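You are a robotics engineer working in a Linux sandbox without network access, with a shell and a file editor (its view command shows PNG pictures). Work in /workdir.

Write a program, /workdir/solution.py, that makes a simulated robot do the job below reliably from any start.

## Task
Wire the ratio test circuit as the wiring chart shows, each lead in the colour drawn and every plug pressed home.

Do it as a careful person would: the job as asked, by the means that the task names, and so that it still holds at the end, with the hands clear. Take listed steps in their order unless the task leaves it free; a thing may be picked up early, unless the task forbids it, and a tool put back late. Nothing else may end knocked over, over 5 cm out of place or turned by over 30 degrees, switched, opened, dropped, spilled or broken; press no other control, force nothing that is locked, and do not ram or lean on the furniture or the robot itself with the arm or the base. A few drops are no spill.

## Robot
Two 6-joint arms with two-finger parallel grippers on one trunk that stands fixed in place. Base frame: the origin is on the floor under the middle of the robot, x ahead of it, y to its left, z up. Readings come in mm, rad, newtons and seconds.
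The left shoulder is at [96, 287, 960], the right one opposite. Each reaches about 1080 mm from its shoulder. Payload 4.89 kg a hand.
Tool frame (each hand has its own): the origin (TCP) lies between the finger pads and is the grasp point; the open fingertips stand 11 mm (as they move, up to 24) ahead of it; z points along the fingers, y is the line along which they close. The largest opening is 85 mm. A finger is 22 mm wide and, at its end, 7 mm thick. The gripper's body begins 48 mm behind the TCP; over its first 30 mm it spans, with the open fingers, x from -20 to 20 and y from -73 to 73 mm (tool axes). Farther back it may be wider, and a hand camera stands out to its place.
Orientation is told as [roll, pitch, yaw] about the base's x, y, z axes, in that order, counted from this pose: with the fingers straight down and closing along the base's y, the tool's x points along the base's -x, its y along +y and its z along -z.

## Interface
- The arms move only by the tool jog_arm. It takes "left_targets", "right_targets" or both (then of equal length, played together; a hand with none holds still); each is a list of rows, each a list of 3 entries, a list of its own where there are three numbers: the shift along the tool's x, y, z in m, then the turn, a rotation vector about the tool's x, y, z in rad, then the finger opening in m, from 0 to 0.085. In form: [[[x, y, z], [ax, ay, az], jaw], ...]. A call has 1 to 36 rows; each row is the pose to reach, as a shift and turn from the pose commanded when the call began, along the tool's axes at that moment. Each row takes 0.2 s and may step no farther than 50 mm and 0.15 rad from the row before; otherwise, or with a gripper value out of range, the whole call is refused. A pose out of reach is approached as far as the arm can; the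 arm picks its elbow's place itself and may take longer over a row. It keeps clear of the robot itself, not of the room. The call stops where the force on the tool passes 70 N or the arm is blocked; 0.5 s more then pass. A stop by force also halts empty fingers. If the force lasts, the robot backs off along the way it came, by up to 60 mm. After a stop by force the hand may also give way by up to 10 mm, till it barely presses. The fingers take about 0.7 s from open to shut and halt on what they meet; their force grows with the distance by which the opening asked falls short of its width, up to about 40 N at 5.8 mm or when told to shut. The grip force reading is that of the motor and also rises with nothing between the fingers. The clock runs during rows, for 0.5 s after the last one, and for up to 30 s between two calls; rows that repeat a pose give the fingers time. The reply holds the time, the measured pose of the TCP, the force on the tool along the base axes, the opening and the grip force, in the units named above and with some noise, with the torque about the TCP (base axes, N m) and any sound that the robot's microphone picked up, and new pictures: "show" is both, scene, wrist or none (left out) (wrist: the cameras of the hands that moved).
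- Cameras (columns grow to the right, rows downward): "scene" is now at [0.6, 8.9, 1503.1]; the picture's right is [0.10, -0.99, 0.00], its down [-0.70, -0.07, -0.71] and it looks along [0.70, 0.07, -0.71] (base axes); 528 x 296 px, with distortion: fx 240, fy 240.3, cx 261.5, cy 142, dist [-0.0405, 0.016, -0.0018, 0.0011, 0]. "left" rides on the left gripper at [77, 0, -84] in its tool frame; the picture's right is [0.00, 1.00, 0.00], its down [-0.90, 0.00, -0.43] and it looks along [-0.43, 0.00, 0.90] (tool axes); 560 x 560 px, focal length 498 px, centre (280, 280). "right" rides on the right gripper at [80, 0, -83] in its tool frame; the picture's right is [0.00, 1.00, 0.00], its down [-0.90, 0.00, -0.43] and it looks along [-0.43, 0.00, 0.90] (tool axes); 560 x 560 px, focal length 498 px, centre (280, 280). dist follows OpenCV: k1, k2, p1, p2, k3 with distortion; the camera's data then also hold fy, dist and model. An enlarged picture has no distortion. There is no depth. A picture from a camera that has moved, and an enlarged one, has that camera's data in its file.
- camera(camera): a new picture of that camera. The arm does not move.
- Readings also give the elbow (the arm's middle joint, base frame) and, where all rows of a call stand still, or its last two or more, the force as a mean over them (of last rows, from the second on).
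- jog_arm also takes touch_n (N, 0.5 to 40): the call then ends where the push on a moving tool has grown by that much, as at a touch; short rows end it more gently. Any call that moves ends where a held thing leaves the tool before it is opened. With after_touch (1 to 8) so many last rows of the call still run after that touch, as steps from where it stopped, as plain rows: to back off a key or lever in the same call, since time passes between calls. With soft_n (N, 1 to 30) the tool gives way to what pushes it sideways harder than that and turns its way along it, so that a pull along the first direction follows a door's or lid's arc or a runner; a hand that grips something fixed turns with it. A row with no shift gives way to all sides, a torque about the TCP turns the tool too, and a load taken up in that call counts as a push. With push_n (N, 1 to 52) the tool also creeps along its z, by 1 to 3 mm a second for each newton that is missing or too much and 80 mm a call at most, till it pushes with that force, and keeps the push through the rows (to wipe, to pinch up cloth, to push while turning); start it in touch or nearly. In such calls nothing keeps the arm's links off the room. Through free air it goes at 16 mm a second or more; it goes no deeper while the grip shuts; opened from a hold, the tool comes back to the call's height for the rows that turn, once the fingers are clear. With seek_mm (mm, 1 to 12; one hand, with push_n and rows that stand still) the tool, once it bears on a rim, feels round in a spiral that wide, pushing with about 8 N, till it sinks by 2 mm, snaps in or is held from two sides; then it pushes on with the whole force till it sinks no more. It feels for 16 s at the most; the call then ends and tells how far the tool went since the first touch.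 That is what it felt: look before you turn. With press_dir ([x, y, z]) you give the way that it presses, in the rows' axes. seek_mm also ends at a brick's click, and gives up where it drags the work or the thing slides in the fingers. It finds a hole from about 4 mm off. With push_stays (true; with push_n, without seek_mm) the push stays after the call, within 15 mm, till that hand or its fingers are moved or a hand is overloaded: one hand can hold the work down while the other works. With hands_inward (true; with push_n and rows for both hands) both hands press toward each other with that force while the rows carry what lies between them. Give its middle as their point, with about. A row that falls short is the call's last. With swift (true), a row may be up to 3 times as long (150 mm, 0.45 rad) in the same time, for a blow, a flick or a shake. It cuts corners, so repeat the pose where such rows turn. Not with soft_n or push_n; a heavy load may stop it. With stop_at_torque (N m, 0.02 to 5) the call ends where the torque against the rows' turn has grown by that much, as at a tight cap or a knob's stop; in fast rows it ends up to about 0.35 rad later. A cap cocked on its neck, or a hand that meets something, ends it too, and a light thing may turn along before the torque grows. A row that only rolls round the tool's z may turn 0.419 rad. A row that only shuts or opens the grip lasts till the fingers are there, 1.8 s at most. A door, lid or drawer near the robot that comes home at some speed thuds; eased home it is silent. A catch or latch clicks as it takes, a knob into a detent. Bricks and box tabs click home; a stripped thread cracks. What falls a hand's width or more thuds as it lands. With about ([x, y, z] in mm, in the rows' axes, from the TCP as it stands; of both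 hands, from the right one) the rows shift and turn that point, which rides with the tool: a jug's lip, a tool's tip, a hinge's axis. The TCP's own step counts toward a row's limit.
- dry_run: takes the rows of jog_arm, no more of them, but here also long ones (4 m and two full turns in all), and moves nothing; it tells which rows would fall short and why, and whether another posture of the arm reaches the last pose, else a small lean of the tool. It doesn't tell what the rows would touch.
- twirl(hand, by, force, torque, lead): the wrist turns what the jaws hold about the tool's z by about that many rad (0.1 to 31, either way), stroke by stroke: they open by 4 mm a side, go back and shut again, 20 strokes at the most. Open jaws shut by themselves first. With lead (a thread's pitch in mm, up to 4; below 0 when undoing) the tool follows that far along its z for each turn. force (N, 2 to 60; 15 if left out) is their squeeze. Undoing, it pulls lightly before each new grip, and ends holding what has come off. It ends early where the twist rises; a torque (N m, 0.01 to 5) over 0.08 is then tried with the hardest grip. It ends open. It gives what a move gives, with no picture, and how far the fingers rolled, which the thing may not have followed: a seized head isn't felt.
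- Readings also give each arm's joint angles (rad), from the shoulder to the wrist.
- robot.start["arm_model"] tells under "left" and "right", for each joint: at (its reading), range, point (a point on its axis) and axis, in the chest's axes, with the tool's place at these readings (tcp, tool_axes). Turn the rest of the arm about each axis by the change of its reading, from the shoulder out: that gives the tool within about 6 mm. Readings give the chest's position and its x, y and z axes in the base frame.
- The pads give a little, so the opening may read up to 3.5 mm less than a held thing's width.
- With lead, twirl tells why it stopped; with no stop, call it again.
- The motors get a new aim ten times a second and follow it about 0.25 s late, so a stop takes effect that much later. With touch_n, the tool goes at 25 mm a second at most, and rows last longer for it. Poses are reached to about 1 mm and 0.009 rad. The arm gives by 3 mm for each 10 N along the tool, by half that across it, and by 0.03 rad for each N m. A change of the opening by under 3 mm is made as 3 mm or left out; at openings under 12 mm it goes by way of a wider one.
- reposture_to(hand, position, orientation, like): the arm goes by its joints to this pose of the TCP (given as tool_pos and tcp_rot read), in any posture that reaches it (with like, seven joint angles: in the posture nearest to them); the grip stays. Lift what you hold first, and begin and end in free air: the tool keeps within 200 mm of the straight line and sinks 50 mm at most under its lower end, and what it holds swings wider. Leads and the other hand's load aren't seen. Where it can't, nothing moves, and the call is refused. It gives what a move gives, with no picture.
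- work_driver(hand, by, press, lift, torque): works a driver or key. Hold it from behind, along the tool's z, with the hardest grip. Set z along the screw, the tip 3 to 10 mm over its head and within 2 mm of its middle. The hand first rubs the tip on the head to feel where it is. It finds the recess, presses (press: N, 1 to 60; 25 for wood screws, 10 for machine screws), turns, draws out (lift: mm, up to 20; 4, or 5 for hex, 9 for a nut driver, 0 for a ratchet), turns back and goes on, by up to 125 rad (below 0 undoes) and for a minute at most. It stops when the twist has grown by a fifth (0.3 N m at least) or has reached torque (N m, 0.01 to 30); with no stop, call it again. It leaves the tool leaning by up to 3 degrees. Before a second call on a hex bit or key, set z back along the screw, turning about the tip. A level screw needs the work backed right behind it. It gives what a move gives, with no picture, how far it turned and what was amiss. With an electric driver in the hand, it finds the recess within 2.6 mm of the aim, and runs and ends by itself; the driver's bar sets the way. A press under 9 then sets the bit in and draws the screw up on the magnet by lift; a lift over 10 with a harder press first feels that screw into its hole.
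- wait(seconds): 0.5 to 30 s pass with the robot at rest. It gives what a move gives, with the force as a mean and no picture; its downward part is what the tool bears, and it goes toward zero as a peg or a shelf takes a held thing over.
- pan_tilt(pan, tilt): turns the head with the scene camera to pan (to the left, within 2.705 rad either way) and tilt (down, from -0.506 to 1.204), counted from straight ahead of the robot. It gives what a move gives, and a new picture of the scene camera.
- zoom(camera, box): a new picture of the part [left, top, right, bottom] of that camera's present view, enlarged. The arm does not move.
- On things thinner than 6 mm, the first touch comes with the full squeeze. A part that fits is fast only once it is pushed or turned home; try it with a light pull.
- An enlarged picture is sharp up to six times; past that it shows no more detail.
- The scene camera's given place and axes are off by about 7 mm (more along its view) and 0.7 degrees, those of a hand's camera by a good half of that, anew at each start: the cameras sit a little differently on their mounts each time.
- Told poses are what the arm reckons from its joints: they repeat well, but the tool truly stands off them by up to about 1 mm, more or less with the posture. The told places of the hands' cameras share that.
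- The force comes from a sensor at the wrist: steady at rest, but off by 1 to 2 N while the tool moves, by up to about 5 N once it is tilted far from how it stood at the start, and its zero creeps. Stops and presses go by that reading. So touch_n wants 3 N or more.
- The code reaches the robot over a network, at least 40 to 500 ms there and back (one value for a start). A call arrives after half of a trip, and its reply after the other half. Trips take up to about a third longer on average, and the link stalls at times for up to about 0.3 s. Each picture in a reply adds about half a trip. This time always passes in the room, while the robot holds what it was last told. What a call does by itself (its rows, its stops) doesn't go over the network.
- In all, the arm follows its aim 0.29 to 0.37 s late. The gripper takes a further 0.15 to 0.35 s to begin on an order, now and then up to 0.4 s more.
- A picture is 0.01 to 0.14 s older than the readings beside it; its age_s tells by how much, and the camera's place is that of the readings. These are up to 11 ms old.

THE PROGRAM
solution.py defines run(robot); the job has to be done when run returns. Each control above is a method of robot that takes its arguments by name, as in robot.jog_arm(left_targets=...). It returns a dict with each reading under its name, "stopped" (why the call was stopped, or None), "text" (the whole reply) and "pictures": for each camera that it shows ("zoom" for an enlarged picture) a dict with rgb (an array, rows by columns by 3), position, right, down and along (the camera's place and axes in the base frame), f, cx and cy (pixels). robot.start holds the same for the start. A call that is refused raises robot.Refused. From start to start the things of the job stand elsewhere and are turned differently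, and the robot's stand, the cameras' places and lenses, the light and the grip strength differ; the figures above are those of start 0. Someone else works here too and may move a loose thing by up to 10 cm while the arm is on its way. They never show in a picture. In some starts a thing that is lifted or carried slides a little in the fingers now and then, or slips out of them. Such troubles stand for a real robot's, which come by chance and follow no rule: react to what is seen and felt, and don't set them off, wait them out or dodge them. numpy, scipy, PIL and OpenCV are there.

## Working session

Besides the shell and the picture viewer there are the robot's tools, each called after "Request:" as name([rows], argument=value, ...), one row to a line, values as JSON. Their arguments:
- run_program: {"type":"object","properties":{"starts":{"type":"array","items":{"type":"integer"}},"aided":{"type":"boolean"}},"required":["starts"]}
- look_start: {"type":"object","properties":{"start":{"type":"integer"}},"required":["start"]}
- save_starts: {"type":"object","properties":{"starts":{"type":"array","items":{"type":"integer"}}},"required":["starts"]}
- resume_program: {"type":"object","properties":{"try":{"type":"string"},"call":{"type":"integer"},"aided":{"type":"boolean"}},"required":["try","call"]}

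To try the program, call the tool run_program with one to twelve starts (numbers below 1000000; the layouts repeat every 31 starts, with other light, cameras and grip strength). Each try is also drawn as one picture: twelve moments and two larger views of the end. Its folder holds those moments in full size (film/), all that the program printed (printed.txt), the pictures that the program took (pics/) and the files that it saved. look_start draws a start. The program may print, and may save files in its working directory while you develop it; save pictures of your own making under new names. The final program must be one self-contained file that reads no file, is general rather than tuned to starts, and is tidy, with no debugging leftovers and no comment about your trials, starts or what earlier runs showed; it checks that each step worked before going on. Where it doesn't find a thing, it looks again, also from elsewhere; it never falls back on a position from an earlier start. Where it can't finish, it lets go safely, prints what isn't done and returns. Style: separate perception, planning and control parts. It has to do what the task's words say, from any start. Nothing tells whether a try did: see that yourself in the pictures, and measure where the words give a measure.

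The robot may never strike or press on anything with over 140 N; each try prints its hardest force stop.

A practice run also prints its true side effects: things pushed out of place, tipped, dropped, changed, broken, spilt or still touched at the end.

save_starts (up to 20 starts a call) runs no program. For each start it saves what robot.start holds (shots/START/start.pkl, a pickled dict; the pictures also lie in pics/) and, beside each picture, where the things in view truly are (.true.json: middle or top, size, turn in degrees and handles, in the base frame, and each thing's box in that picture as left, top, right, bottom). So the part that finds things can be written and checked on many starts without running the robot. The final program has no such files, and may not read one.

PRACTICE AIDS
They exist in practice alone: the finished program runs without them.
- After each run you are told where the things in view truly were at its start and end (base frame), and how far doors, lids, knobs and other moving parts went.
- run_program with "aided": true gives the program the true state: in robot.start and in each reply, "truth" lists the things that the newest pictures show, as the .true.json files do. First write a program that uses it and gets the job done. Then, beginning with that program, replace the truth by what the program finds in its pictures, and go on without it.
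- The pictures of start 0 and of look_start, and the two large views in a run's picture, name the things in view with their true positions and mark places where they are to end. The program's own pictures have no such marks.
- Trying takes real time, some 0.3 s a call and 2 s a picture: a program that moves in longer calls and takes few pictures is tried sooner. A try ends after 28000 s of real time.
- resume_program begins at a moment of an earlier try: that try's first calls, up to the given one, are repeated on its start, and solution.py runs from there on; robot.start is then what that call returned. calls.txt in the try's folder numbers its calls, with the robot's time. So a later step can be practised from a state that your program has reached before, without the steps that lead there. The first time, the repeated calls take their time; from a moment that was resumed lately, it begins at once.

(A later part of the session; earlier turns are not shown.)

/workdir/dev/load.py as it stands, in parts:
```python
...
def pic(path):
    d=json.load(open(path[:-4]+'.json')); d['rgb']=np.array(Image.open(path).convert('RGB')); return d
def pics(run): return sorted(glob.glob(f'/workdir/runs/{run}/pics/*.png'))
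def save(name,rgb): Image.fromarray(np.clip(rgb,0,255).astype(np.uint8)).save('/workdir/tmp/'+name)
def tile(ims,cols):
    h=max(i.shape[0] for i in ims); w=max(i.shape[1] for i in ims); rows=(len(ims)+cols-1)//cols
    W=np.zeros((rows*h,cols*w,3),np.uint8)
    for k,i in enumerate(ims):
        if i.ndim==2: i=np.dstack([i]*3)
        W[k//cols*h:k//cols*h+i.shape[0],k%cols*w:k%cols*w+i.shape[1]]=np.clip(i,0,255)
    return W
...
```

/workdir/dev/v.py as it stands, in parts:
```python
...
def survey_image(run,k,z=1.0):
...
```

Request:
run_program(starts=[1,2,4,5,6,7])

```text
start 1: the program ran to its end; ended at 1582 s after 739 calls; force stops 0; side effects: none; picture: runs/010_start1/film.png
truly, at the start (base frame, mm): red patch lead middle [791.0, 381.0, 744.0]; red test plug middle [815.0, 257.0, 746.0], turned -179.0 degrees; red test plug middle [782.0, 269.0, 747.0], turned -168.0 degrees; black patch lead middle [584.0, 218.0, 741.0]; black test plug middle [659.0, 65.0, 746.0], turned -161.0 degrees; black test plug middle [617.0, 51.0, 746.0], turned -161.0 degrees; red patch lead middle [748.0, -272.0, 743.0]; red test plug middle [703.0, -158.0, 746.0], turned 12.0 degrees; red test plug middle [747.0, -151.0, 746.0], turned 10.0 degrees; blue patch lead middle [812.0, 54.0, 743.0]; blue test plug middle [842.0, -64.0, 746.0], turned -176.0 degrees; blue test plug middle [798.0, -66.0, 746.0], turned -176.0 degrees; blue patch lead middle [747.0, 359.0, 744.0]; blue test plug middle [733.0, 239.0, 746.0], turned 165.0 degrees; blue test plug middle [702.0, 247.0, 746.0], turned 167.0 degrees; yellow patch lead middle [815.0, -281.0, 743.0]
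truly, at the end (base frame, mm): red patch lead middle [770.0, 288.0, 775.0]; red test plug middle [858.0, 420.0, 780.0], turned -90.0 degrees; red test plug middle [687.0, 236.0, 749.0], turned -163.0 degrees; black patch lead middle [552.0, 194.0, 708.0]; black test plug middle [654.0, 72.0, 747.0], turned -140.0 degrees; black test plug middle [617.0, 50.0, 747.0], turned -154.0 degrees; red patch lead middle [771.0, -95.0, 764.0]; red test plug middle [858.0, -200.0, 780.0], turned -90.0 degrees; blue patch lead middle [789.0, 241.0, 768.0]; blue test plug middle [857.0, 340.0, 780.0], turned -90.0 degrees; blue patch lead middle [735.0, 373.0, 768.0]; blue test plug middle [858.0, 380.0, 780.0], turned -65.0 degrees; blue test plug middle [841.0, 385.0, 747.0], turned 12.0 degrees; yellow patch lead middle [756.0, -227.0, 761.0]; yellow test plug middle [858.0, -290.0, 780.0], turned -90.0 degrees; yellow patch lead middle [772.0, -16.0, 764.0]
80 steps 69 remarks; ['Not done: socket 9 from the left has no green plug pressed home.', 'Not done: socket 16 from the left has no green plug pressed home.']

start 2: the program ran to its end; ended at 1090 s after 483 calls; force stops 1, the hardest at 80 N; side effects: none; picture: runs/010_start2/film.png
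truly, at the start (base frame, mm): red patch lead middle [820.0, 267.0, 743.0]; red test plug middle [837.0, 146.0, 746.0], turned 177.0 degrees; red test plug middle [793.0, 148.0, 746.0], turned 177.0 degrees; black patch lead middle [656.0, 174.0, 744.0]; black test plug middle [655.0, 6.0, 746.0], turned 175.0 degrees; black test plug middle [612.0, 7.0, 746.0], turned 175.0 degrees; red patch lead middle [742.0, -423.0, 744.0]; red test plug middle [704.0, -308.0, 746.0], turned 7.0 degrees; red test plug middle [748.0, -301.0, 746.0], turned 8.0 degrees; blue patch lead middle [796.0, 27.0, 743.0]; blue test plug middle [832.0, -89.0, 746.0], turned -174.0 degrees; blue test plug middle [788.0, -94.0, 746.0], turned -174.0 degrees; blue patch lead middle [723.0, 252.0, 744.0]; blue test plug middle [758.0, 133.0, 746.0], turned -171.0 degrees; blue test plug middle [720.0, 135.0, 746.0], turned -173.0 degrees; yellow patch lead middle [764.0, -343.0, 743.0]
truly, at the end (base frame, mm): red patch lead middle [769.0, 216.0, 762.0]; red test plug middle [857.0, 110.0, 780.0], turned -90.0 degrees; red test plug middle [858.0, 320.0, 780.0], turned -90.0 degrees; black patch lead middle [740.0, 37.0, 763.0]; black test plug middle [857.0, 200.0, 780.0], turned -90.0 degrees; red patch lead middle [819.0, -224.0, 760.0]; red test plug middle [857.0, -300.0, 780.0], turned -90.0 degrees; red test plug middle [857.0, -90.0, 780.0], turned -90.0 degrees; blue patch lead middle [793.0, 158.0, 779.0]; blue test plug middle [857.0, 240.0, 780.0], turned -90.0 degrees; blue test plug middle [857.0, 31.0, 780.0], turned -91.0 degrees; blue patch lead middle [773.0, 178.0, 783.0]; blue test plug middle [858.0, 280.0, 780.0], turned 153.0 degrees; blue test plug middle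 [858.0, 70.0, 780.0], turned 90.0 degrees; yellow patch lead middle [775.0, -343.0, 764.0]; yellow test plug middle [858.0, -390.0, 780.0], turned -90.0 degrees
27 steps 7 remarks; ['blue plug: it is no longer there', 'blue plug: the fingers shut to 17.6 mm']

start 4: the program ran to its end; ended at 780 s after 360 calls; force stops 0; side effects: none; picture: runs/010_start4/film.png
truly, at the start (base frame, mm): red patch lead middle [825.0, 419.0, 743.0]; red test plug middle [824.0, 297.0, 746.0], turned 169.0 degrees; red test plug middle [780.0, 306.0, 746.0], turned 169.0 degrees; black patch lead middle [672.0, 329.0, 743.0]; black test plug middle [651.0, 159.0, 746.0], turned 170.0 degrees; black test plug middle [608.0, 171.0, 746.0], turned 165.0 degrees; red patch lead middle [752.0, -186.0, 743.0]; red test plug middle [693.0, -80.0, 746.0], turned 18.0 degrees; red test plug middle [735.0, -66.0, 746.0], turned 19.0 degrees; blue patch lead middle [803.0, 196.0, 743.0]; blue test plug middle [809.0, 75.0, 746.0], turned 172.0 degrees; blue test plug middle [765.0, 81.0, 746.0], turned 172.0 degrees; blue patch lead middle [722.0, 371.0, 745.0]; blue test plug middle [741.0, 253.0, 746.0], turned 177.0 degrees; blue test plug middle [706.0, 251.0, 746.0], turned -178.0 degrees; yellow patch lead middle [828.0, -240.0, 743.0]
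truly, at the end (base frame, mm): red patch lead middle [774.0, 364.0, 766.0]; red test plug middle [857.0, 260.0, 780.0], turned -90.0 degrees; red test plug middle [857.0, 470.0, 780.0], turned -90.0 degrees; black patch lead middle [751.0, 163.0, 759.0]; black test plug middle [858.0, 350.0, 780.0], turned -90.0 degrees; red patch lead middle [771.0, -45.0, 763.0]; red test plug middle [858.0, 60.0, 780.0], turned -90.0 degrees; blue patch lead middle [790.0, 293.0, 769.0]; blue test plug middle [858.0, 390.0, 780.0], turned -90.0 degrees; blue test plug middle [858.0, 180.0, 780.0], turned -90.0 degrees; blue patch lead middle [769.0, 330.0, 762.0]; blue test plug middle [858.0, 220.0, 780.0], turned -90.0 degrees; blue test plug middle [858.0, 430.0, 780.0], turned -90.0 degrees; yellow patch lead middle [756.0, -178.0, 761.0]; yellow test plug middle [858.0, -240.0, 780.0], turned -90.0 degrees; yellow patch lead middle [762.0, 36.0, 759.0]
16 steps 0 remarks; []

start 5: the program ran to its end; ended at 1148 s after 447 calls; force stops 0; side effects: none; picture: runs/010_start5/film.png
truly, at the start (base frame, mm): red patch lead middle [811.0, 446.0, 743.0]; red test plug middle [826.0, 326.0, 746.0], turned 176.0 degrees; red test plug middle [782.0, 329.0, 746.0], turned 176.0 degrees; black patch lead middle [625.0, 308.0, 743.0]; black test plug middle [647.0, 139.0, 746.0], turned -180.0 degrees; black test plug middle [603.0, 138.0, 746.0], turned -180.0 degrees; red patch lead middle [717.0, -186.0, 743.0]; red test plug middle [694.0, -67.0, 746.0], turned 0.0 degrees; red test plug middle [738.0, -67.0, 746.0], turned 0.0 degrees; blue patch lead middle [779.0, 236.0, 743.0]; blue test plug middle [816.0, 120.0, 746.0], turned -173.0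 degrees; blue test plug middle [772.0, 115.0, 746.0], turned -173.0 degrees; blue patch lead middle [733.0, 474.0, 743.0]; blue test plug middle [738.0, 353.0, 746.0], turned 171.0 degrees; blue test plug middle [694.0, 359.0, 746.0], turned 171.0 degrees; yellow patch lead middle [834.0, -146.0, 743.0]
truly, at the end (base frame, mm): red patch lead middle [772.0, 417.0, 763.0]; red test plug middle [857.0, 310.0, 780.0], turned -90.0 degrees; red test plug middle [858.0, 520.0, 780.0], turned -90.0 degrees; black patch lead middle [752.0, 210.0, 763.0]; black test plug middle [858.0, 20.0, 780.0], turned -90.0 degrees; black test plug middle [858.0, 400.0, 780.0], turned -90.0 degrees; red patch lead middle [771.0, 5.0, 762.0]; red test plug middle [858.0, 110.0, 780.0], turned -90.0 degrees; blue patch lead middle [779.0, 337.0, 764.0]; blue test plug middle [858.0, 230.0, 780.0], turned -90.0 degrees; blue test plug middle [858.0, 440.0, 780.0], turned -90.0 degrees; blue patch lead middle [770.0, 376.0, 769.0]; blue test plug middle [858.0, 270.0, 780.0], turned -90.0 degrees; blue test plug middle [858.0, 480.0, 780.0], turned -90.0 degrees; yellow patch lead middle [757.0, -127.0, 759.0]; yellow patch lead middle [756.0, 82.0, 761.0]
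25 steps 7 remarks; ['yellow plug: there is no room for the fingers', 'yellow plug: it is caught on something']

start 6: the program ran to its end; ended at 993 s after 405 calls; force stops 0; side effects: none; picture: runs/010_start6/film.png
truly, at the start (base frame, mm): red patch lead middle [811.0, 338.0, 743.0]; red test plug middle [823.0, 218.0, 746.0], turned 175.0 degrees; red test plug middle [779.0, 222.0, 746.0], turned 175.0 degrees; black patch lead middle [630.0, 213.0, 743.0]; black test plug middle [663.0, 45.0, 746.0], turned -176.0 degrees; black test plug middle [619.0, 42.0, 746.0], turned -176.0 degrees; red patch lead middle [670.0, -247.0, 743.0]; red test plug middle [643.0, -129.0, 746.0], turned 2.0 degrees; red test plug middle [687.0, -127.0, 746.0], turned 2.0 degrees; blue patch lead middle [779.0, 147.0, 743.0]; blue test plug middle [818.0, 57.0, 746.0], turned -144.0 degrees; blue test plug middle [783.0, 31.0, 746.0], turned -144.0 degrees; blue patch lead middle [693.0, 364.0, 743.0]; blue test plug middle [726.0, 248.0, 746.0], turned -175.0 degrees; blue test plug middle [682.0, 244.0, 746.0], turned -175.0 degrees; yellow patch lead middle [744.0, -245.0, 743.0]
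truly, at the end (base frame, mm): red patch lead middle [774.0, 316.0, 763.0]; red test plug middle [858.0, 210.0, 780.0], turned -90.0 degrees; red test plug middle [858.0, 420.0, 780.0], turned -90.0 degrees; black patch lead middle [750.0, 111.0, 760.0]; black test plug middle [858.0, -80.0, 780.0], turned -90.0 degrees; black test plug middle [858.0, 300.0, 780.0], turned -90.0 degrees; red patch lead middle [776.0, -112.0, 773.0]; red test plug middle [858.0, 10.0, 780.0], turned -90.0 degrees; blue patch lead middle [803.0, 255.0, 768.0]; blue test plug middle [858.0, 130.0, 780.0], turned -90.0 degrees; blue test plug middle [857.0, 340.0, 780.0], turned -90.0 degrees; blue patch lead middle [769.0, 278.0, 767.0]; blue test plug middle [858.0, 170.0, 780.0], turned -90.0 degrees; blue test plug middle [858.0, 380.0, 780.0], turned -90.0 degrees; yellow patch lead middle [744.0, -226.0, 761.0]; yellow test plug middle [858.0, -290.0, 780.0], turned -90.0 degrees
21 steps 4 remarks; ['green plug: there is no room for the fingers', 'green plug: it is caught on something']

start 7: the program ran to its end; ended at 889 s after 395 calls; force stops 0; side effects: none; picture: runs/010_start7/film.png
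truly, at the start (base frame, mm): red patch lead middle [809.0, 380.0, 743.0]; red test plug middle [828.0, 260.0, 746.0], turned 178.0 degrees; red test plug middle [784.0, 261.0, 746.0], turned 178.0 degrees; black patch lead middle [592.0, 210.0, 742.0]; black test plug middle [662.0, 54.0, 746.0], turned -163.0 degrees; black test plug middle [620.0, 41.0, 746.0], turned -163.0 degrees; red patch lead middle [764.0, -310.0, 743.0]; red test plug middle [697.0, -208.0, 746.0], turned 23.0 degrees; red test plug middle [738.0, -191.0, 746.0], turned 23.0 degrees; blue patch lead middle [791.0, 110.0, 743.0]; blue test plug middle [828.0, -6.0, 746.0], turned -173.0 degrees; blue test plug middle [784.0, -11.0, 746.0], turned -173.0 degrees; blue patch lead middle [665.0, 356.0, 743.0]; blue test plug middle [732.0, 254.0, 746.0], turned -157.0 degrees; blue test plug middle [691.0, 237.0, 746.0], turned -157.0 degrees; yellow patch lead middle [757.0, -203.0, 745.0]
truly, at the end (base frame, mm): red patch lead middle [772.0, 316.0, 762.0]; red test plug middle [858.0, 210.0, 780.0], turned -90.0 degrees; red test plug middle [858.0, 420.0, 780.0], turned -90.0 degrees; black patch lead middle [748.0, 111.0, 762.0]; black test plug middle [858.0, 300.0, 780.0], turned -90.0 degrees; red patch lead middle [795.0, -119.0, 762.0]; red test plug middle [858.0, 10.0, 780.0], turned -90.0 degrees; blue patch lead middle [772.0, 236.0, 763.0]; blue test plug middle [857.0, 130.0, 780.0], turned -90.0 degrees; blue test plug middle [857.0, 340.0, 780.0], turned -90.0 degrees; blue patch lead middle [770.0, 276.0, 768.0]; blue test plug middle [858.0, 170.0, 780.0], turned -90.0 degrees; blue test plug middle [858.0, 380.0, 780.0], turned -90.0 degrees; yellow patch lead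 middle [771.0, -240.0, 762.0]; yellow test plug middle [858.0, -290.0, 780.0], turned -90.0 degrees; yellow patch lead middle [756.0, -11.0, 760.0]
21 steps 2 remarks; ['yellow plug: there is no room for the fingers', 'yellow plug: there is no room for the fingers']
```

```bash
cd /workdir && cat > lg.sh <<'EOF'
#!/bin/bash
# lg.sh RUN: condensed log
grep -v -E "ring \[|enter True|home True|grip 0.0 -> (12|13)\.|again|STOP stopped in row (8|9|10) \((left|right) hand\): touch \[\(array\(\[ *[0-9.]+, *-?[0-9.]+, *76[3-9]|cl 0\.(6[3-9]|7|8)" /workdir/runs/$1/log.txt | sed -E 's/stopped in row/row/; s/array//g; s/ arc0//; s/ sl0//; s/ r0 / /; s/ plug: seated in socket/ IN/; s/ +/ /g; s/ t[0-9]+ p/ p/' | cut -c1-170
EOF
chmod +x lg.sh; ./lg.sh 010_start1 | head -120
```

```text
[27 p18] STEP 0 blue@[797. -59.] left sock 6 cost 5.0 [body c2.0 x-18 o20 t10 y-87 z27] 0.1s n 0 16 {}
[43 p20] >> blue IN 7
[47 p22] STEP 1 blue@[792. 56.] left sock 2 cost 0.0 [body c0.0 x-18 o24 t10 y-69 z27] 0.0s n 1 16 {}
[62 p24] >> blue IN 3
[66 p26] STEP 2 yellow@[ 792. -174.] right sock 14 cost 3.0 [body c0.0 x-18 o24 t10 y93 z27] 0.1s n 2 16 {}
[82 p28] >> yellow IN 15
[86 p30] STEP 3 yellow@[ 806. -223.] right sock 12 cost 2.0 [body c2.0 x-18 o24 t10 y52 z27] 0.0s n 3 16 {}
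[102 p32] >> yellow IN 13
[106 p34] STEP 4 red@[780. 277.] left sock 0 cost 11.5 [body c8.5 x-24 o24 t10 y-78 z30 sl18] 0.1s n 4 16 {}
[108 p35] >> red plug: there is no room for the fingers
[111 p37] STEP 5 red@[779. 277.] left sock 0 cost 10.4 [body c7.4 x-15 o18 t10 y-80 z30 sl17] 0.1s n 4 16 {}
[113 p38] >> red plug: there is no room for the fingers
[116 p40] STEP 6 red@[779. 277.] left shift [-152. 87.] tw 0 cost 18.5 [cord c2.6 x-90 arc50 o16 t4 y-78 z25] 1.5s n 4 16 {}
[121 p41] STOP row 9 (left hand): touch [(([768.2, 340. , 766.6]), ([0. , 1.1, 1.4]), 11.6)]
[123 p41] grip 0.0 -> 3.2
[131 p43] STEP 7 red@[ 705. -168.] right sock 13 cost 0.0 [body c0.0 x-18 o24 t10 y100 z27] 0.1s n 4 16 {}
[146 p45] >> red IN 14
[150 p47] STEP 8 red@[ 780. -128.] right sock 9 cost 0.0 [body c0.0 x-18 o24 t10 y77 z27] 0.0s n 5 16 {}
[166 p49] >> red IN 10
[170 p51] STEP 9 yellow@[703. 48.] right sock 11 cost 0.0 [body c0.0 x-18 o24 t10 y93 z27] 0.0s n 6 16 {}
[186 p53] >> yellow IN 12
[190 p55] STEP 10 yellow@[734. -19.] left sock 7 cost 0.0 [body c0.0 x-18 o24 t10 y75 z27] 0.0s n 7 16 {}
[206 p57] >> yellow IN 8
[210 p59] STEP 11 red@[737. 358.] left sock 0 cost 3.0 [body c0.0 x-18 o24 t10 y-63 z27] 0.1s n 8 16 {}
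[226 p61] >> red IN 1
[230 p63] STEP 12 red@[658. 361.] left shift [82. 22.] tw 0 cost 18.6 [cord c1.2 x-146 arc160 o16 t4 y35 z25] 0.9s n 9 16 {}
[237 p64] grip 0.0 -> 2.0
[245 p66] STEP 13 red@[680. 396.] left shift [ 35. -20.] tw 0 cost 18.2 [end c9.2 x13 o18 t10 y93 z30] 0.9s n 9 16 {}
[251 p67] grip 0.0 -> 0.0
[252 p67] >> red plug: the fingers shut to 0.0 mm
[256 p69] STEP 14 red@[680. 396.] left shift [ 35. -20.] tw 0 cost 26.3 [end c17.3 x13 o18 t10 y92 z30] 0.9s n 9 16 {}
[262 p70] grip 0.0 -> 0.0
[263 p70] >> red plug: the fingers shut to 0.0 mm
[267 p72] STEP 15 red@[680. 396.] left shift [55. 0.] tw 0 cost 28.8 [cord c1.0 x-178 arc160 o16 t4 y28 z25] 0.8s n 9 16 {}
[274 p73] grip 0.0 -> 2.4
[282 p75] STEP 16 red@[712. 467.] left shift [ 35. -20.] tw 0 cost 18.6 [end c9.6 x13 o12 t10 y87 z30] 0.8s n 9 16 {}
[288 p76] grip 0.0 -> 0.0
[289 p76] >> red plug: the fingers shut to 0.0 mm
[293 p78] STEP 17 red@[712. 467.] left shift [ 35. -20.] tw 0 cost 26.5 [end c17.5 x13 o12 t10 y87 z30] 0.7s n 9 16 {}
[299 p79] grip 0.0 -> 0.0
[300 p79] >> red plug: the fingers shut to 0.0 mm
[304 p81] STEP 18 red@[712. 467.] left shift [ 35. -20.] tw 0 cost 34.6 [end c25.6 x13 o12 t10 y86 z30] 0.8s n 9 16 {}
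[310 p82] grip 0.0 -> 0.0
[311 p82] >> red plug: the fingers shut to 0.0 mm
[315 p84] STEP 19 red@[712. 467.] left shift [35. 20.] tw 0 cost 35.8 [cord c2.7 x-127 arc110 o12 t4 y19 z25] 0.8s n 9 16 {}
[322 p85] grip 0.0 -> 3.2
[330 p87] STEP 20 red@[751. 538.] left shift [ -60. -222.] tw 0 cost 19.1 [cord c0.6 x-93 arc70 o16 t4 y6 z25] 0.6s n 9 16 {}
[337 p88] grip 0.0 -> 2.8
[345 p90] STEP 21 red@[657. 395.] left shift [-13. -22.] tw -80 cost 18.2 [end c7.5 x13 o12 t0 y-3 z29] 0.6s n 9 16 {}
[351 p91] grip 0.0 -> 4.0
[362 p95] STEP 22 red@[613. 349.] left sock 4 cost 0.0 [body c0.0 x-18 o24 t10 y111 z27] 0.0s n 9 16 {}
[375 p97] >> red plug: it sits badly in the fingers
[379 p99] STEP 23 red@[712. 200.] left sock 4 cost 0.2 [body c0.2 x-18 o24 t10 y130 z27] 0.0s n 9 16 {}
[385 p100] grip 0.0 -> 18.0
[386 p100] >> red plug: the fingers shut to 18.0 mm
[390 p102] STEP 24 red@[712. 200.] left sock 4 cost 8.2 [body c8.2 x-18 o24 t10 y129 z27] 0.1s n 9 16 {}
[396 p103] grip 0.0 -> 18.0
[397 p103] >> red plug: the fingers shut to 18.0 mm
[401 p105] STEP 25 red@[712. 200.] left shift [-22. 12.] tw -40 cost 11.7 [body c2.0 x-2 o22 t0 y130 z25] 0.7s n 9 16 {}
[407 p106] grip 0.0 -> 18.0
[408 p106] >> red plug: the fingers shut to 18.0 mm
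[412 p108] STEP 26 red@[712. 200.] left shift [-39. 10.] tw -40 cost 12.2 [body c2.2 x-30 o22 t0 y130 z25] 0.7s n 9 16 {}
[418 p109] grip 0.0 -> 4.0
[426 p111] STEP 27 red@[671. 205.] left sock 4 cost 0.0 [body c0.0 x-18 o24 t10 y131 z27] 0.0s n 9 16 {}
[432 p112] grip 0.0 -> 18.4
[433 p112] >> red plug: the fingers shut to 18.4 mm
[437 p114] STEP 28 red@[671. 205.] left sock 4 cost 8.0 [body c8.0 x-18 o24 t10 y131 z27] 0.1s n 9 16 {}
[443 p115] grip 0.0 -> 18.4
[444 p115] >> red plug: the fingers shut to 18.4 mm
[448 p117] STEP 29 red@[671. 205.] left shift [-28. 28.] tw -40 cost 12.3 [body c2.0 x-30 o22 t0 y131 z25] 0.9s n 9 16 {}
[454 p118] grip 0.0 -> 18.0
[455 p118] >> red plug: the fingers shut to 18.0 mm
[459 p120] STEP 30 red@[671. 205.] left shift [-20. 35.] tw -40 cost 12.0 [body c2.0 x-2 o22 t0 y131 z25] 1.0s n 9 16 {}
[465 p121] grip 0.0 -> 18.4
[466 p121] >> red plug: the fingers shut to 18.4 mm
[470 p123] STEP 31 blue@[596. 191.] left sock 1 cost 2.0 [body c2.0 x-18 o24 t10 y143 z27] 0.0s n 9 16 {}
[486 p125] >> blue IN 2
[490 p127] STEP 32 blue@[832. 403.] left shift [-82. 22.] tw 0 cost 13.8 [cord c0.8 x-78 arc40 o16 t4 y16 z25] 0.6s n 10 16 {}
[497 p128] grip 0.0 -> 2.8
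[498 p128] STOP row 7 (left hand): touch [(([769.5, 373.3, 798.8]), ([ 4.4, -0.5, -1.9]), 2.8)]
[499 p128] STOP row 2 (left hand): touch [(([769.8, 373.8, 802.8]), ([ 6.3, 0.1, -3.1]), 2.8)]
[500 p128] STOP row 2 (left hand): touch [(([769.8, 373.3, 804.2]), ([ 7.9, 0.3, -3.7]), 2.8)]
[500 p128] >> blue plug: it is caught on something
[501 p128] STOP row 7 (left hand): touch [(([765.8, 372.3, 780.7]), ([-1.1, -0.6, 0.4]), 2.8)]
[506 p130] STEP 33 blue@[828. 382.] left shift [-65. 113.] tw 0 cost 16.0 [cord c0.5 x-128 arc91 o16 t4 y1 z25] 0.5s n 10 16 {}
[508 p131] >> blue plug: there is no room for the fingers
[511 p133] STEP 34 blue@[827. 382.] left shift [-65. 113.] tw 0 cost 16.1 [cord c1.2 x-118 arc80 o16 t4 y4 z25] 0.6s n 10 16 {}
[513 p134] >> blue plug: there is no room for the fingers
[516 p136] STEP 35 blue@[832. 383.] left shift [-57. 100.] tw 0 cost 18.1 [cord c0.5 x-148 arc111 o16 t4 y2 z25] 0.5s n 10 16 {}
[518 p137] >> blue plug: there is no room for the fingers
[521 p139] STEP 36 blue@[833. 382.] left shift [-57. 100.] tw 0 cost 24.8 [cord c8.5 x-137 arc101 o16 t4 y-1 z25] 0.5s n 10 16 {}
[523 p140] >> blue plug: there is no room for the fingers
[526 p142] STEP 37 blue@[834. 383.] left shift [-57. 100.] tw 0 cost 26.2 [cord c8.5 x-147 arc111 o16 t4 y0 z25] 0.5s n 10 16 {}
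[528 p143] >> blue plug: there is no room for the fingers
[531 p145] STEP 38 blue@[833. 383.] left shift [-30. 111.] tw 0 cost 26.4 [cord c0.5 x-157 arc121 o16 t4 y0 z25] 0.5s n 10 16 {}
[533 p146] >> blue plug: there is no room for the fingers
[536 p148] STEP 39 blue@[829. 382.] left shift [-65. 113.] tw 0 cost 28.4 [cord c13.5 x-117 arc81 o12 t22 y8 z27] 0.5s n 10 16 {}
[538 p149] >> blue plug: there is no room for the fingers
[541 p151] STEP 40 blue@[830. 382.] left shift [-65. 113.] tw 0 cost 31.6 [cord c16.8 x-118 arc81 o16 t4 y1 z25] 0.5s n 10 16 {}
[543 p152] >> blue plug: there is no room for the fingers
[546 p154] STEP 41 blue@[830. 382.] left shift [-42. 74.] tw 0 cost 35.6 [cord c8.5 x-158 arc121 o16 t4 y1 z25] 0.5s n 10 16 {}
[548 p155] >> blue plug: there is no room for the fingers
[551 p157] STEP 42 blue@[832. 382.] left shift [-57. 100.] tw 0 cost 34.2 [cord c16.5 x-147 arc111 o16 t4 y-2 z25] 0.5s n 10 16 {}
[553 p158] >> blue plug: there is no room for the fingers
[556 p160] STEP 43 blue@[833. 383.] left shift [-57. 100.] tw 0 cost 32.9 [cord c16.5 x-137 arc101 o16 t4 y-1 z25] 0.5s n 10 16 {}
[558 p161] >> blue plug: there is no room for the fingers
[561 p163] STEP 44 blue@[828. 382.] left shift [-65. 113.] tw 0 cost 39.6 [cord c24.8 x-118 arc81 o16 t4 y3 z25] 0.5s n 10 16 {}
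[563 p164] >> blue plug: there is no room for the fingers
[566 p166] STEP 45 blue@[831. 382.] left shift [-22. 12.] tw 0 cost 40.0 [cord c0.6 x-168 arc131 o16 t4 y4 z25] 0.5s n 10 16 {}
[568 p167] >> blue plug: there is no room for the fingers
[571 p169] STEP 46 blue@[827. 382.] left shift [-65. 113.] tw 0 cost 40.1 [cord c24.5 x-128 arc91 o16 t4 y-1 z25] 0.5s n 10 16 {}
[573 p170] >> blue plug: there is no room for the fingers
[576 p172] STEP 47 blue@[827. 382.] left shift [-65. 113.] tw 0 cost 47.5 [cord c32.6 x-118 arc81 o16 t4 y0 z25] 0.5s n 10 16 {}
[578 p173] >> blue plug: there is no room for the fingers
[581 p175] STEP 48 blue@[831. 382.] left shift [-42. 74.] tw 0 cost 44.0 [cord c16.5 x-158 arc121 o16 t4 y0 z25] 0.5s n 10 16 {}
[583 p176] >> blue plug: there is no room for the fingers
[586 p178] STEP 49 blue@[828. 381.] left shift [-22. 12.] tw 0 cost 48.0 [cord c8.5 x-167 arc131 o16 t4 y0 z25] 0.5s n 10 16 {}
[588 p179] >> blue plug: there is no room for the fingers
[591 p181] STEP 50 blue@[828. 382.] left shift [-65. 113.] tw 0 cost 55.5 [cord c40.7 x-118 arc81 o16 t4 y0 z25] 0.5s n 10 16 {}
[593 p182] >> blue plug: there is no room for the fingers
```

```bash
cd /workdir/dev && python3 - <<'EOF'
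from v import *
ims=[survey_image('010_start1',k,1.0)[1] for k in (4,7,11,12,13,16,21,23,31,32,33,79)]
for k,i in zip((4,7,11,12,13,16,21,23,31,32,33,79),ims): pass
save('v.png',tile([i[:,40:] for i in ims],3))
EOF
```

```text
(no output)
```

View /workdir/tmp/v.png

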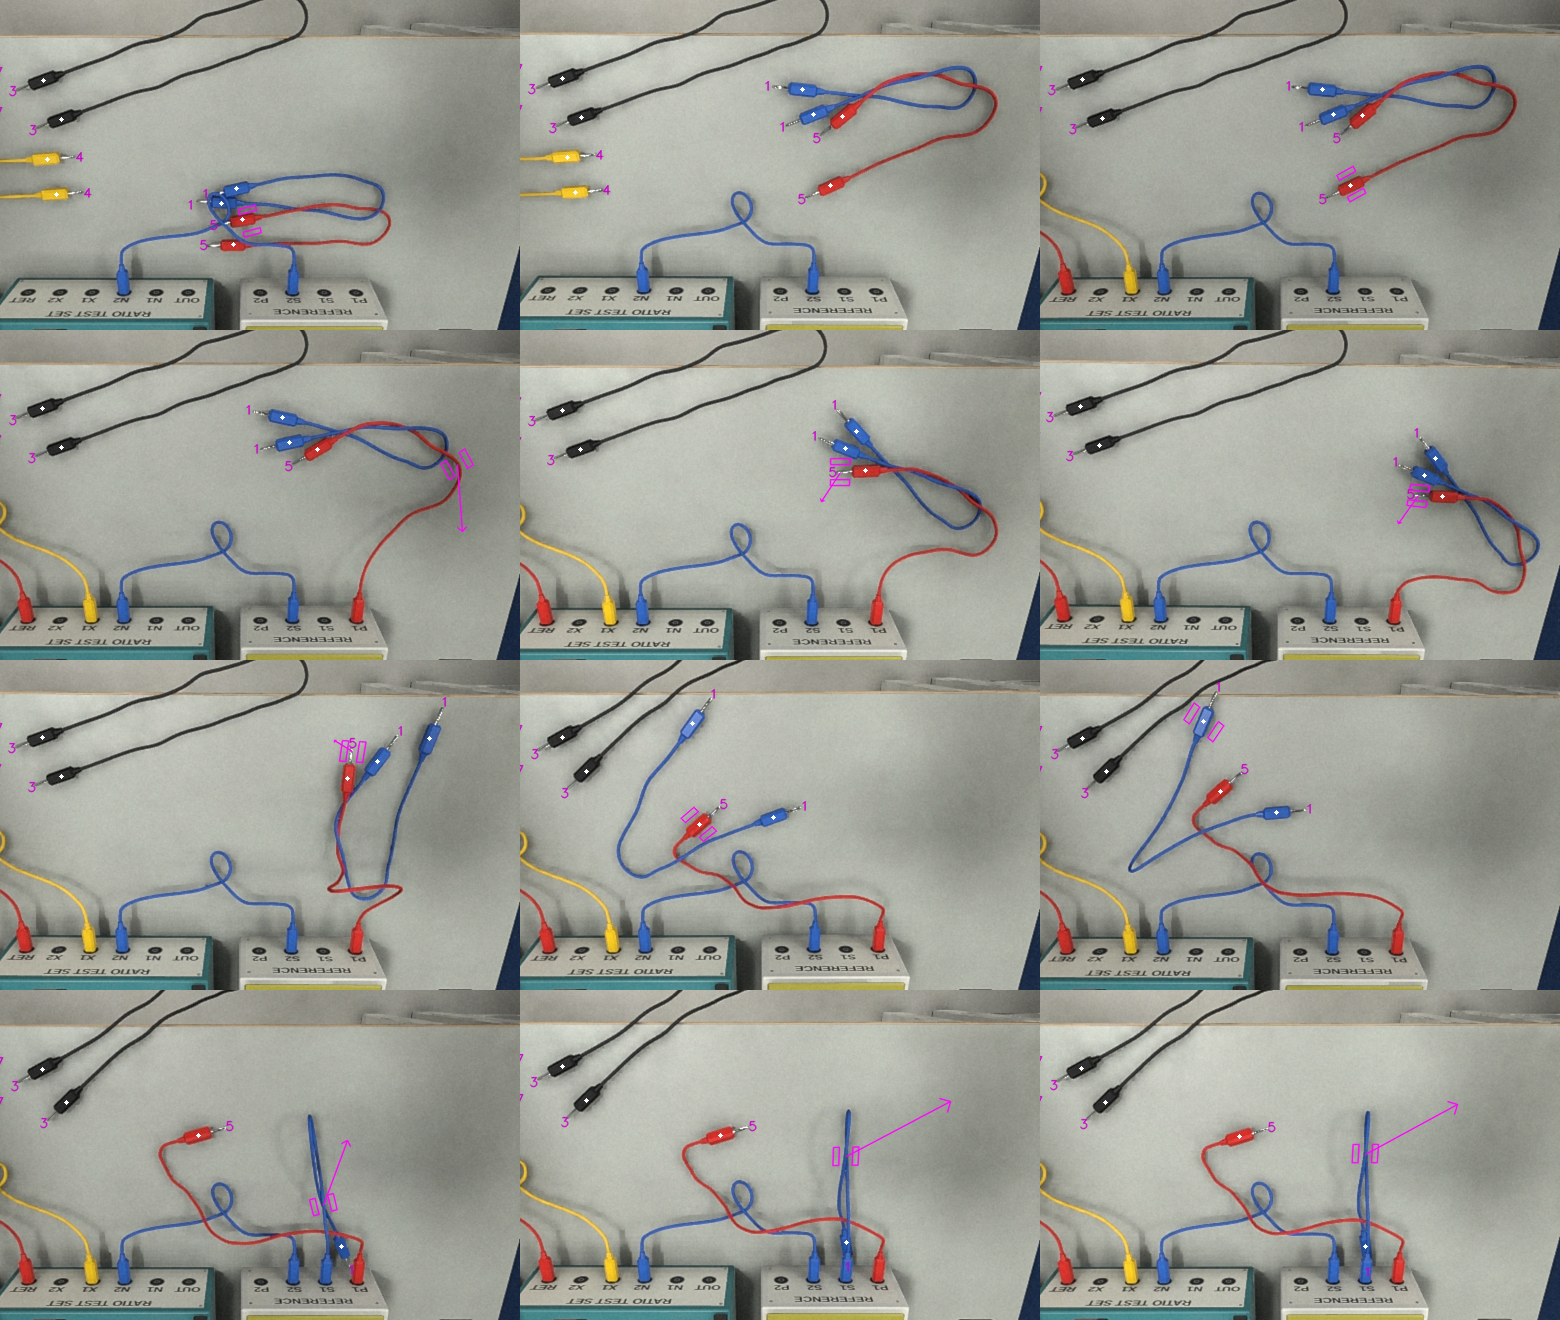

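```bash
cd /workdir && for s in 2 5; do echo == $s; ./lg.sh 010_start$s | grep -v " IN "; done
```

```text
== 2
[45 p30] STEP 0 red@[793. 157.] left sock 0 cost 3.0 [body c0.0 x-18 o24 t10 y-92 z27] 0.1s n 0 16 {'red': 78, 'yel': 79, 'blu': 73}
[64 p34] STEP 1 red@[793. 250.] left sock 4 cost 0.0 [body c0.0 x-18 o24 t10 y-67 z27] 0.0s n 1 16 {}
[83 p38] STEP 2 blue@[789. -86.] right sock 6 cost 3.0 [body c0.0 x-18 o24 t10 y-82 z27] 0.2s n 2 16 {}
[102 p42] STEP 3 blue@[812. -47.] left sock 2 cost 3.5 [body c3.5 x-18 o19 t10 r12 y-61 z31] 0.0s n 3 16 {}
[111 p44] hold [-17.8 -0.6 28. ] tilt 9.7 cl 0.57 exp [-17.7 0. 27.2]
[121 p46] STEP 4 yellow@[ 771. -231.] right sock 12 cost 0.0 [body c0.0 x-18 o24 t10 y99 z27] 0.0s n 4 16 {}
[141 p50] STEP 5 yellow@[ 726. -236.] right sock 14 cost 0.0 [body c0.0 x-18 o24 t10 y81 z27] 0.0s n 5 16 {}
[161 p54] STEP 6 blue@[736. 148.] left shift [-20. -35.] tw 0 cost 12.3 [end c3.1 x-45 o22 t0 y-69 z26] 2.0s n 6 16 {}
[167 p55] grip 0.0 -> 1.9
[175 p57] STEP 7 blue@[716. 114.] left sock 1 cost 0.0 [body c0.0 x-18 o24 t10 y-69 z27] 0.1s n 6 16 {}
[183 p58] STOP row 12 (left hand): the held thing left the tool [(([772.7, 262.5, 834.5]), ([-0.4, -0.5, -0.9]), 0.0)]
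[183 p58] >> blue plug: it slipped out
[188 p60] STEP 8 blue@[797. 219.] left sock 1 cost 9.4 [body c9.4 x-24 o27 t10 y15 z30 sl29] 0.3s n 6 16 {}
[190 p61] >> blue plug: it is no longer there
[193 p63] STEP 9 blue@[756. 142.] left sock 5 cost 13.8 [body c6.8 x-18 o20 t10 y-74 z30] 0.3s n 6 16 {}
[195 p64] >> blue plug: there is no room for the fingers
[198 p66] STEP 10 blue@[757. 142.] left shift [ -0. -55.] tw 0 cost 12.9 [end c3.0 x13 o22 t0 y-74 z26] 1.8s n 6 16 {}
[200 p67] >> blue plug: there is no room for the fingers
[203 p69] STEP 11 red@[ 749. -309.] right sock 9 cost 3.0 [body c0.0 x-18 o24 t10 y93 z27] 0.1s n 6 16 {}
[222 p73] STEP 12 red@[ 659. -285.] right sock 13 cost 0.0 [body c0.0 x-18 o24 t10 y155 z27] 0.0s n 7 16 {}
[241 p77] STEP 13 yellow@[699. 3.] left sock 7 cost 0.0 [body c0.0 x-18 o24 t10 y100 z27] 0.0s n 8 16 {}
[261 p81] STEP 14 yellow@[811. 43.] left shift [-53. -14.] tw 0 cost 12.9 [end c3.2 x-45 o22 t0 y54 z26] 0.8s n 9 16 {}
[267 p82] grip 0.0 -> 2.4
[275 p84] STEP 15 yellow@[736. 49.] right sock 11 cost 0.0 [body c0.0 x-18 o24 t10 y105 z27] 0.0s n 9 16 {}
[294 p88] STEP 16 green@[ 616. -185.] right sock 8 cost 0.0 [body c0.0 x-18 o24 t10 y84 z27] 0.0s n 10 16 {}
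[314 p92] STEP 17 green@[ 721. -205.] right sock 15 cost 0.0 [body c0.0 x-18 o24 t10 y-8 z27] 0.0s n 11 16 {}
[333 p96] STEP 18 black@[612. 16.] right sock 10 cost 0.0 [body c0.0 x-18 o24 t10 y-96 z27] 0.0s n 12 16 {}
[353 p100] STEP 19 black@[722. -22.] left sock 3 cost 0.0 [body c0.0 x-18 o24 t10 y-126 z27] 0.0s n 13 16 {}
[376 p106] STEP 20 blue@[778. 201.] left sock 1 cost 8.3 [body c3.0 x-18 o24 t10 y33 z30] 0.1s n 14 16 {}
[381 p107] STOP row 6 (left hand): touch [(([771. , 197.8, 772.2]), ([-0.1, 0.3, 0.8]), 23.6)]
[384 p107] STOP row 5 (left hand): touch [(([777.9, 252.8, 835.2]), ([ 0.9, -4.2, -3.1]), 12.8)]
[385 p107] STOP row 2 (left hand): touch [(([777.7, 257.3, 835.1]), ([ 1.3, -5.6, -3.9]), 12.8)]
[386 p107] STOP row 2 (left hand): touch [(([779. , 261.4, 834.9]), ([ 2.1, -7.5, -4.7]), 12.8)]
[388 p107] STOP row 2 (left hand): touch [(([774.1, 261. , 832.3]), ([ 3.1, -6.9, -4.5]), 12.8)]
[389 p107] STOP row 2 (left hand): touch [(([771.8, 261.4, 831.3]), ([ 4.7, -9.5, -5.7]), 12.8)]
[390 p107] STOP row 1 (left hand): touch [(([771.4, 261.7, 831.4]), ([ 4.8, -10.5, -6.5]), 12.8)]
[390 p107] >> blue plug: it is caught on something
[391 p107] STOP row 8 (left hand): touch [(([771.1, 265. , 806. ]), ([ 0. , -1.7, -0.6]), 12.8)]
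[393 p107] STOP row 5 (left hand): the force on the tool passed its limit at 80 N (the readings are from after the stop) [(([771.3, 255.9, 886.2]), ([-1.8, 0. , 2. ]), 34
[396 p109] STEP 21 blue@[787. 254.] left sock 5 cost 7.4 [body c4.4 x-18 o24 t10 y27 z30] 0.1s n 14 16 {}
[398 p110] >> blue plug: it is no longer there
[401 p112] STEP 22 blue@[787. 253.] left shift [-49. 49.] tw 0 cost 14.2 [body c4.5 x-30 o22 t0 y27 z29] 1.1s n 14 16 {}
[415 p115] STEP 23 blue@[723. 305.] left sock 5 cost 3.0 [body c0.0 x-18 o24 t10 y108 z27] 0.2s n 14 16 {}
[436 p119] STEP 24 blue@[776. 195.] left shift [-97. -26.] tw 0 cost 15.2 [cord c1.9 x-79 arc40 o16 t4 y82 z25] 0.9s n 15 16 {}
[441 p120] STOP row 9 (left hand): touch [(([761. , 131.2, 765.1]), ([0. , 0. , 0.6]), 16.3)]
[443 p120] grip 0.0 -> 2.4
[451 p122] STEP 25 blue@[684. 162.] left sock 1 cost 0.0 [body c0.0 x-18 o24 t10 y90 z27] 0.0s n 15 16 {}
[457 p123] grip 0.0 -> 17.6
[458 p123] >> blue plug: the fingers shut to 17.6 mm
[462 p125] STEP 26 blue@[685. 163.] left sock 1 cost 8.0 [body c8.0 x-18 o24 t10 y87 z27] 0.1s n 15 16 {}
[471 p127] hold [-18.4 -0. 24.9] tilt 10.0 cl 0.62 exp [-17.7 -0. 23.6]
[483 p129] END
== 5
[45 p30] STEP 0 yellow@[789. -46.] right sock 14 cost 4.0 [body c1.0 x-16 o24 t10 y108 z27] 0.2s n 0 16 {}
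[65 p34] STEP 1 yellow@[ 798. -113.] right sock 12 cost 2.0 [body c2.0 x-18 o24 t10 y65 z27] 0.0s n 1 16 {}
[85 p38] STEP 2 red@[782. 338.] left sock 0 cost 3.0 [body c0.0 x-18 o24 t10 y-93 z27] 0.1s n 2 16 {}
[105 p42] STEP 3 red@[790. 447.] left sock 4 cost 0.0 [body c0.0 x-18 o24 t10 y-64 z27] 0.0s n 3 16 {}
[124 p46] STEP 4 blue@[814. 127.] left sock 6 cost 4.2 [body c4.2 x-21 o19 t10 r12 y-82 z30] 0.0s n 4 16 {}
[133 p48] hold [-22.9 -0.5 28. ] tilt 9.8 cl 0.59 exp [-20.5 -0. 27.2]
[144 p50] STEP 5 blue@[771. 124.] left sock 2 cost 3.2 [body c3.2 x-18 o24 t10 y-74 z30] 0.0s n 5 16 {}
[164 p54] STEP 6 blue@[696. 369.] left sock 1 cost 0.0 [body c0.0 x-18 o24 t10 y-97 z27] 0.0s n 6 16 {}
[183 p58] STEP 7 blue@[738. 354.] left sock 5 cost 3.1 [body c3.1 x-18 o24 t10 y-99 z30] 0.0s n 7 16 {}
[185 p59] >> blue plug: there is no room for the fingers
[188 p61] STEP 8 blue@[737. 354.] left sock 5 cost 11.1 [body c11.1 x-18 o24 t10 y-99 z30] 0.0s n 7 16 {}
[190 p62] >> blue plug: there is no room for the fingers
[193 p64] STEP 9 blue@[737. 355.] left shift [-24. -6.] tw 0 cost 12.9 [body c3.9 x-30 o22 t0 y-97 z29] 0.7s n 7 16 {}
[198 p65] STOP row 5 (left hand): touch [(([744.3, 380.9, 779.2]), ([0.3, 0.5, 0.7]), 12.5)]
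[198 p65] >> blue plug: the fingers did not get down beside it
[202 p67] STEP 10 blue@[739. 364.] left sock 5 cost 9.1 [body c9.1 x-24 o27 t10 y-75 z30 sl21] 0.2s n 7 16 {}
[204 p68] >> blue plug: there is no room for the fingers
[207 p70] STEP 11 blue@[739. 354.] left shift [-24. -6.] tw 0 cost 13.2 [body c4.3 x-9 o22 t0 y-91 z29] 0.7s n 7 16 {}
[212 p71] STOP row 5 (left hand): touch [(([743.8, 382.7, 779. ]), ([-0.2, 0.2, 0.8]), 12.5)]
[212 p71] >> blue plug: the fingers did not get down beside it
[216 p73] STEP 12 red@[694. -76.] right sock 13 cost 0.0 [body c0.0 x-18 o24 t10 y90 z27] 0.0s n 7 16 {}
[235 p77] STEP 13 red@[798. -37.] left sock 9 cost 4.2 [body c4.2 x-21 o19 t10 r-12 y66 z30] 0.1s n 8 16 {}
[255 p81] STEP 14 blue@[738. 353.] left shift [-24. -6.] tw 0 cost 13.1 [body c4.3 x-9 o22 t0 y-93 z29] 0.8s n 9 16 {}
[269 p84] STEP 15 blue@[716. 358.] left sock 5 cost 3.1 [body c3.1 x-18 o24 t10 y-96 z30] 0.0s n 9 16 {}
[289 p88] STEP 16 yellow@[698. 175.] left sock 7 cost 0.0 [body c0.0 x-18 o24 t10 y117 z27] 0.0s n 10 16 {}
[308 p92] STEP 17 green@[604. 60.] left sock 8 cost 0.0 [body c0.0 x-18 o24 t10 y95 z27] 0.2s n 11 16 {}
[327 p96] STEP 18 yellow@[827. 249.] left shift [-85. 0.] tw 0 cost 16.1 [cord c3.4 x-69 arc30 o16 t22 y37 z27] 0.7s n 12 16 {}
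[329 p97] >> yellow plug: there is no room for the fingers
[332 p99] STEP 19 yellow@[827. 249.] left shift [-97. 26.] tw 0 cost 17.7 [cord c1.0 x-143 arc110 o16 t4 y31 z25] 0.7s n 12 16 {}
[337 p100] STOP row 9 (left hand): touch [(([729.2, 160. , 765.2]), ([ 0.2, -0.3, 0.8]), 16.4)]
[339 p100] grip 0.0 -> 3.1
[347 p102] STEP 20 yellow@[782. 168.] left sock 11 cost 5.2 [body c5.2 x-18 o24 t10 y-3 z30] 0.1s n 12 16 {}
[356 p104] hold [-17. 1.7 29.3] tilt 28.0 cl 0.48 exp [-17.7 0. 23.6]
[358 p104] STOP row 3 (left hand): touch [(([806.1, -7.1, 832.7]), ([ 0.1, 0.1, -0.7]), 13.3)]
[359 p104] STOP row 2 (left hand): touch [(([807.5, -6.5, 832.6]), ([-0.1, 0.2, -0.5]), 13.3)]
[360 p104] STOP row 2 (left hand): touch [(([808.5, -5.9, 832.1]), ([ 0.4, 0.5, -0.2]), 13.3)]
[360 p104] >> yellow plug: it is caught on something
[366 p106] STEP 21 yellow@[833. -9.] right sock 11 cost 1.0 [body c1.0 x-18 o20 t10 y-18 z27] 0.0s n 12 16 {}
[386 p110] STEP 22 green@[678. 122.] right sock 15 cost 0.0 [body c0.0 x-18 o24 t10 y123 z27] 0.0s n 13 16 {}
[406 p114] STEP 23 black@[602. 144.] left sock 3 cost 0.0 [body c0.0 x-18 o24 t10 y-88 z27] 0.0s n 14 16 {}
[426 p118] STEP 24 black@[739. 109.] left sock 10 cost 3.3 [body c3.3 x-18 o24 t10 y-78 z30] 0.0s n 15 16 {}
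[447 p122] END
```

```bash
cd /workdir && for s in 6 7; do echo == $s; ./lg.sh 010_start$s | grep -v " IN " | grep -v "body c0.0"; done
```

```text
== 6
[59 p24] >> red plug: it sits badly in the fingers
[119 p38] STEP 5 yellow@[ 799. -148.] right sock 14 cost 0.7 [body c0.7 x-21 o24 t10 y70 z26] 0.0s n 4 16 {}
[254 p66] STEP 12 red@[607. -8.] right shift [100. 0.] tw 0 cost 11.2 [body c0.7 x-9 o22 t0 y118 z25] 0.8s n 11 16 {}
[306 p77] STEP 15 green@[ 784. -137.] right sock 8 cost 2.7 [body c2.7 x-24 o24 t10 y64 z26] 0.0s n 13 16 {}
[315 p79] hold [-17. 0.1 26.9] tilt 25.6 cl 0.60 exp [-17.7 -0. 26.8]
[319 p79] >> green plug: it can't be made out between the fingers
[323 p81] STEP 16 green@[794. 25.] right shift [-145. -39.] tw 0 cost 18.3 [cord c2.0 x-147 arc110 o16 t4 y66 z24] 1.3s n 13 16 {}
[325 p82] >> green plug: there is no room for the fingers
[328 p84] STEP 17 green@[795. 24.] right shift [-106. -106.] tw 0 cost 22.1 [cord c1.6 x-259 arc240 o16 t4 y-62 z24] 1.3s n 13 16 {}
[335 p85] grip 0.0 -> 2.4
[337 p85] STOP row 6 (right hand): touch [(([ 689. , -261.2, 830.8]), ([ 5.6, -2.6, -2.5]), 2.4)]
[338 p85] STOP row 2 (right hand): touch [(([ 684.6, -270.7, 831.4]), ([ 6.8, -2.6, -4. ]), 2.4)]
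[339 p85] STOP row 2 (right hand): touch [(([ 680.9, -277.8, 830.9]), ([ 8.8, -2.9, -4. ]), 2.4)]
[339 p85] >> green plug: it is caught on something
[405 p99] END
== 7
[67 p26] STEP 2 blue@[781. -5.] left sock 2 cost 9.5 [body c4.4 x-18 o24 t10 y-82 z29] 0.1s n 2 16 {}
[86 p30] STEP 3 blue@[760. 246.] left sock 6 cost 3.7 [body c3.7 x-18 o19 t10 r-12 y-82 z29] 0.0s n 3 16 {'blu': 43}
[95 p32] hold [-17.3 -0.2 26.3] tilt 10.2 cl 0.59 exp [-17.7 0. 27.2]
[105 p34] STEP 4 yellow@[764. -91.] right sock 14 cost 7.5 [body c4.5 x-18 o24 t10 y69 z29] 0.1s n 4 16 {}
[107 p35] >> yellow plug: there is no room for the fingers
[110 p37] STEP 5 yellow@[ 805. -106.] right sock 12 cost 8.4 [body c8.4 x-18 o27 t10 y50 z29] 0.1s n 4 16 {}
[129 p41] STEP 6 yellow@[764. -91.] right sock 14 cost 12.6 [body c12.6 x-18 o24 t10 y69 z29] 0.8s n 5 16 {}
[131 p42] >> yellow plug: there is no room for the fingers
[134 p44] STEP 7 yellow@[763. -91.] right shift [-60. 60.] tw 0 cost 13.3 [end c3.2 x13 o22 t0 y69 z25] 0.8s n 5 16 {}
[140 p45] grip 0.0 -> 4.0
[167 p51] STEP 9 yellow@[799. 64.] right sock 11 cost 2.0 [body c2.0 x-18 o20 t10 r-6 y86 z28] 0.0s n 6 16 {}
[176 p53] hold [-18.1 -0.1 26.7] tilt 9.7 cl 0.61 exp [-17.7 -0. 25.5]
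[207 p59] STEP 11 red@[ 735. -201.] right sock 9 cost 8.4 [body c5.4 x-16 o24 t10 y106 z29] 0.1s n 8 16 {}
[226 p63] STEP 12 red@[ 640. -154.] right sock 13 cost 11.3 [body c11.3 x-24 o27 t10 y138 z29] 0.1s n 9 16 {}
[265 p71] STEP 14 blue@[730. 258.] left sock 5 cost 7.7 [body c7.7 x-24 o24 t10 y-69 z29 sl14] 0.3s n 11 16 {}
[324 p83] STEP 17 green@[ 608. -113.] right shift [ 60. -60.] tw 0 cost 17.7 [cord c1.7 x-129 arc90 o16 t4 y-71 z24] 2.1s n 14 16 {}
[331 p84] grip 0.0 -> 3.2
[359 p90] STEP 19 green@[773. -92.] right shift [-39. -39.] tw 0 cost 12.4 [cord c0.6 x-58 arc20 o16 t4 y7 z24] 0.9s n 15 16 {}
[364 p91] STOP row 9 (right hand): touch [(([730. , -98.7, 764.2]), ([ 0.3, -0.9, 0.1]), 16.4)]
[366 p91] grip 0.0 -> 2.9
[383 p95] hold [-18.6 -0. 23.8] tilt 9.9 cl 0.60 exp [-17.7 -0. 23.6]
[395 p97] END
```

```bash
cd /workdir/dev && cat > fin.py <<'EOF'
"""final survey of runs, both cameras, turned upright"""
from load import *
ims=[]
for run in sys.argv[1:]:
    F=[f for f in pics(run) if 'zoom' not in f][-2:]
    for f in F:
        im=cv2.resize(pic(f)['rgb'][120:370][::-1,::-1],None,fx=1.35,fy=1.35,interpolation=cv2.INTER_CUBIC).copy(); cv2.putText(im,run,(3,im.shape[0]-6),0,0.5,(255,0,255),1); ims.append(im)
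save('v.png',tile(ims,2))
EOF
python3 fin.py 010_start2 010_start4 010_start5 010_start6 010_start7
```

```text
(no output)
```

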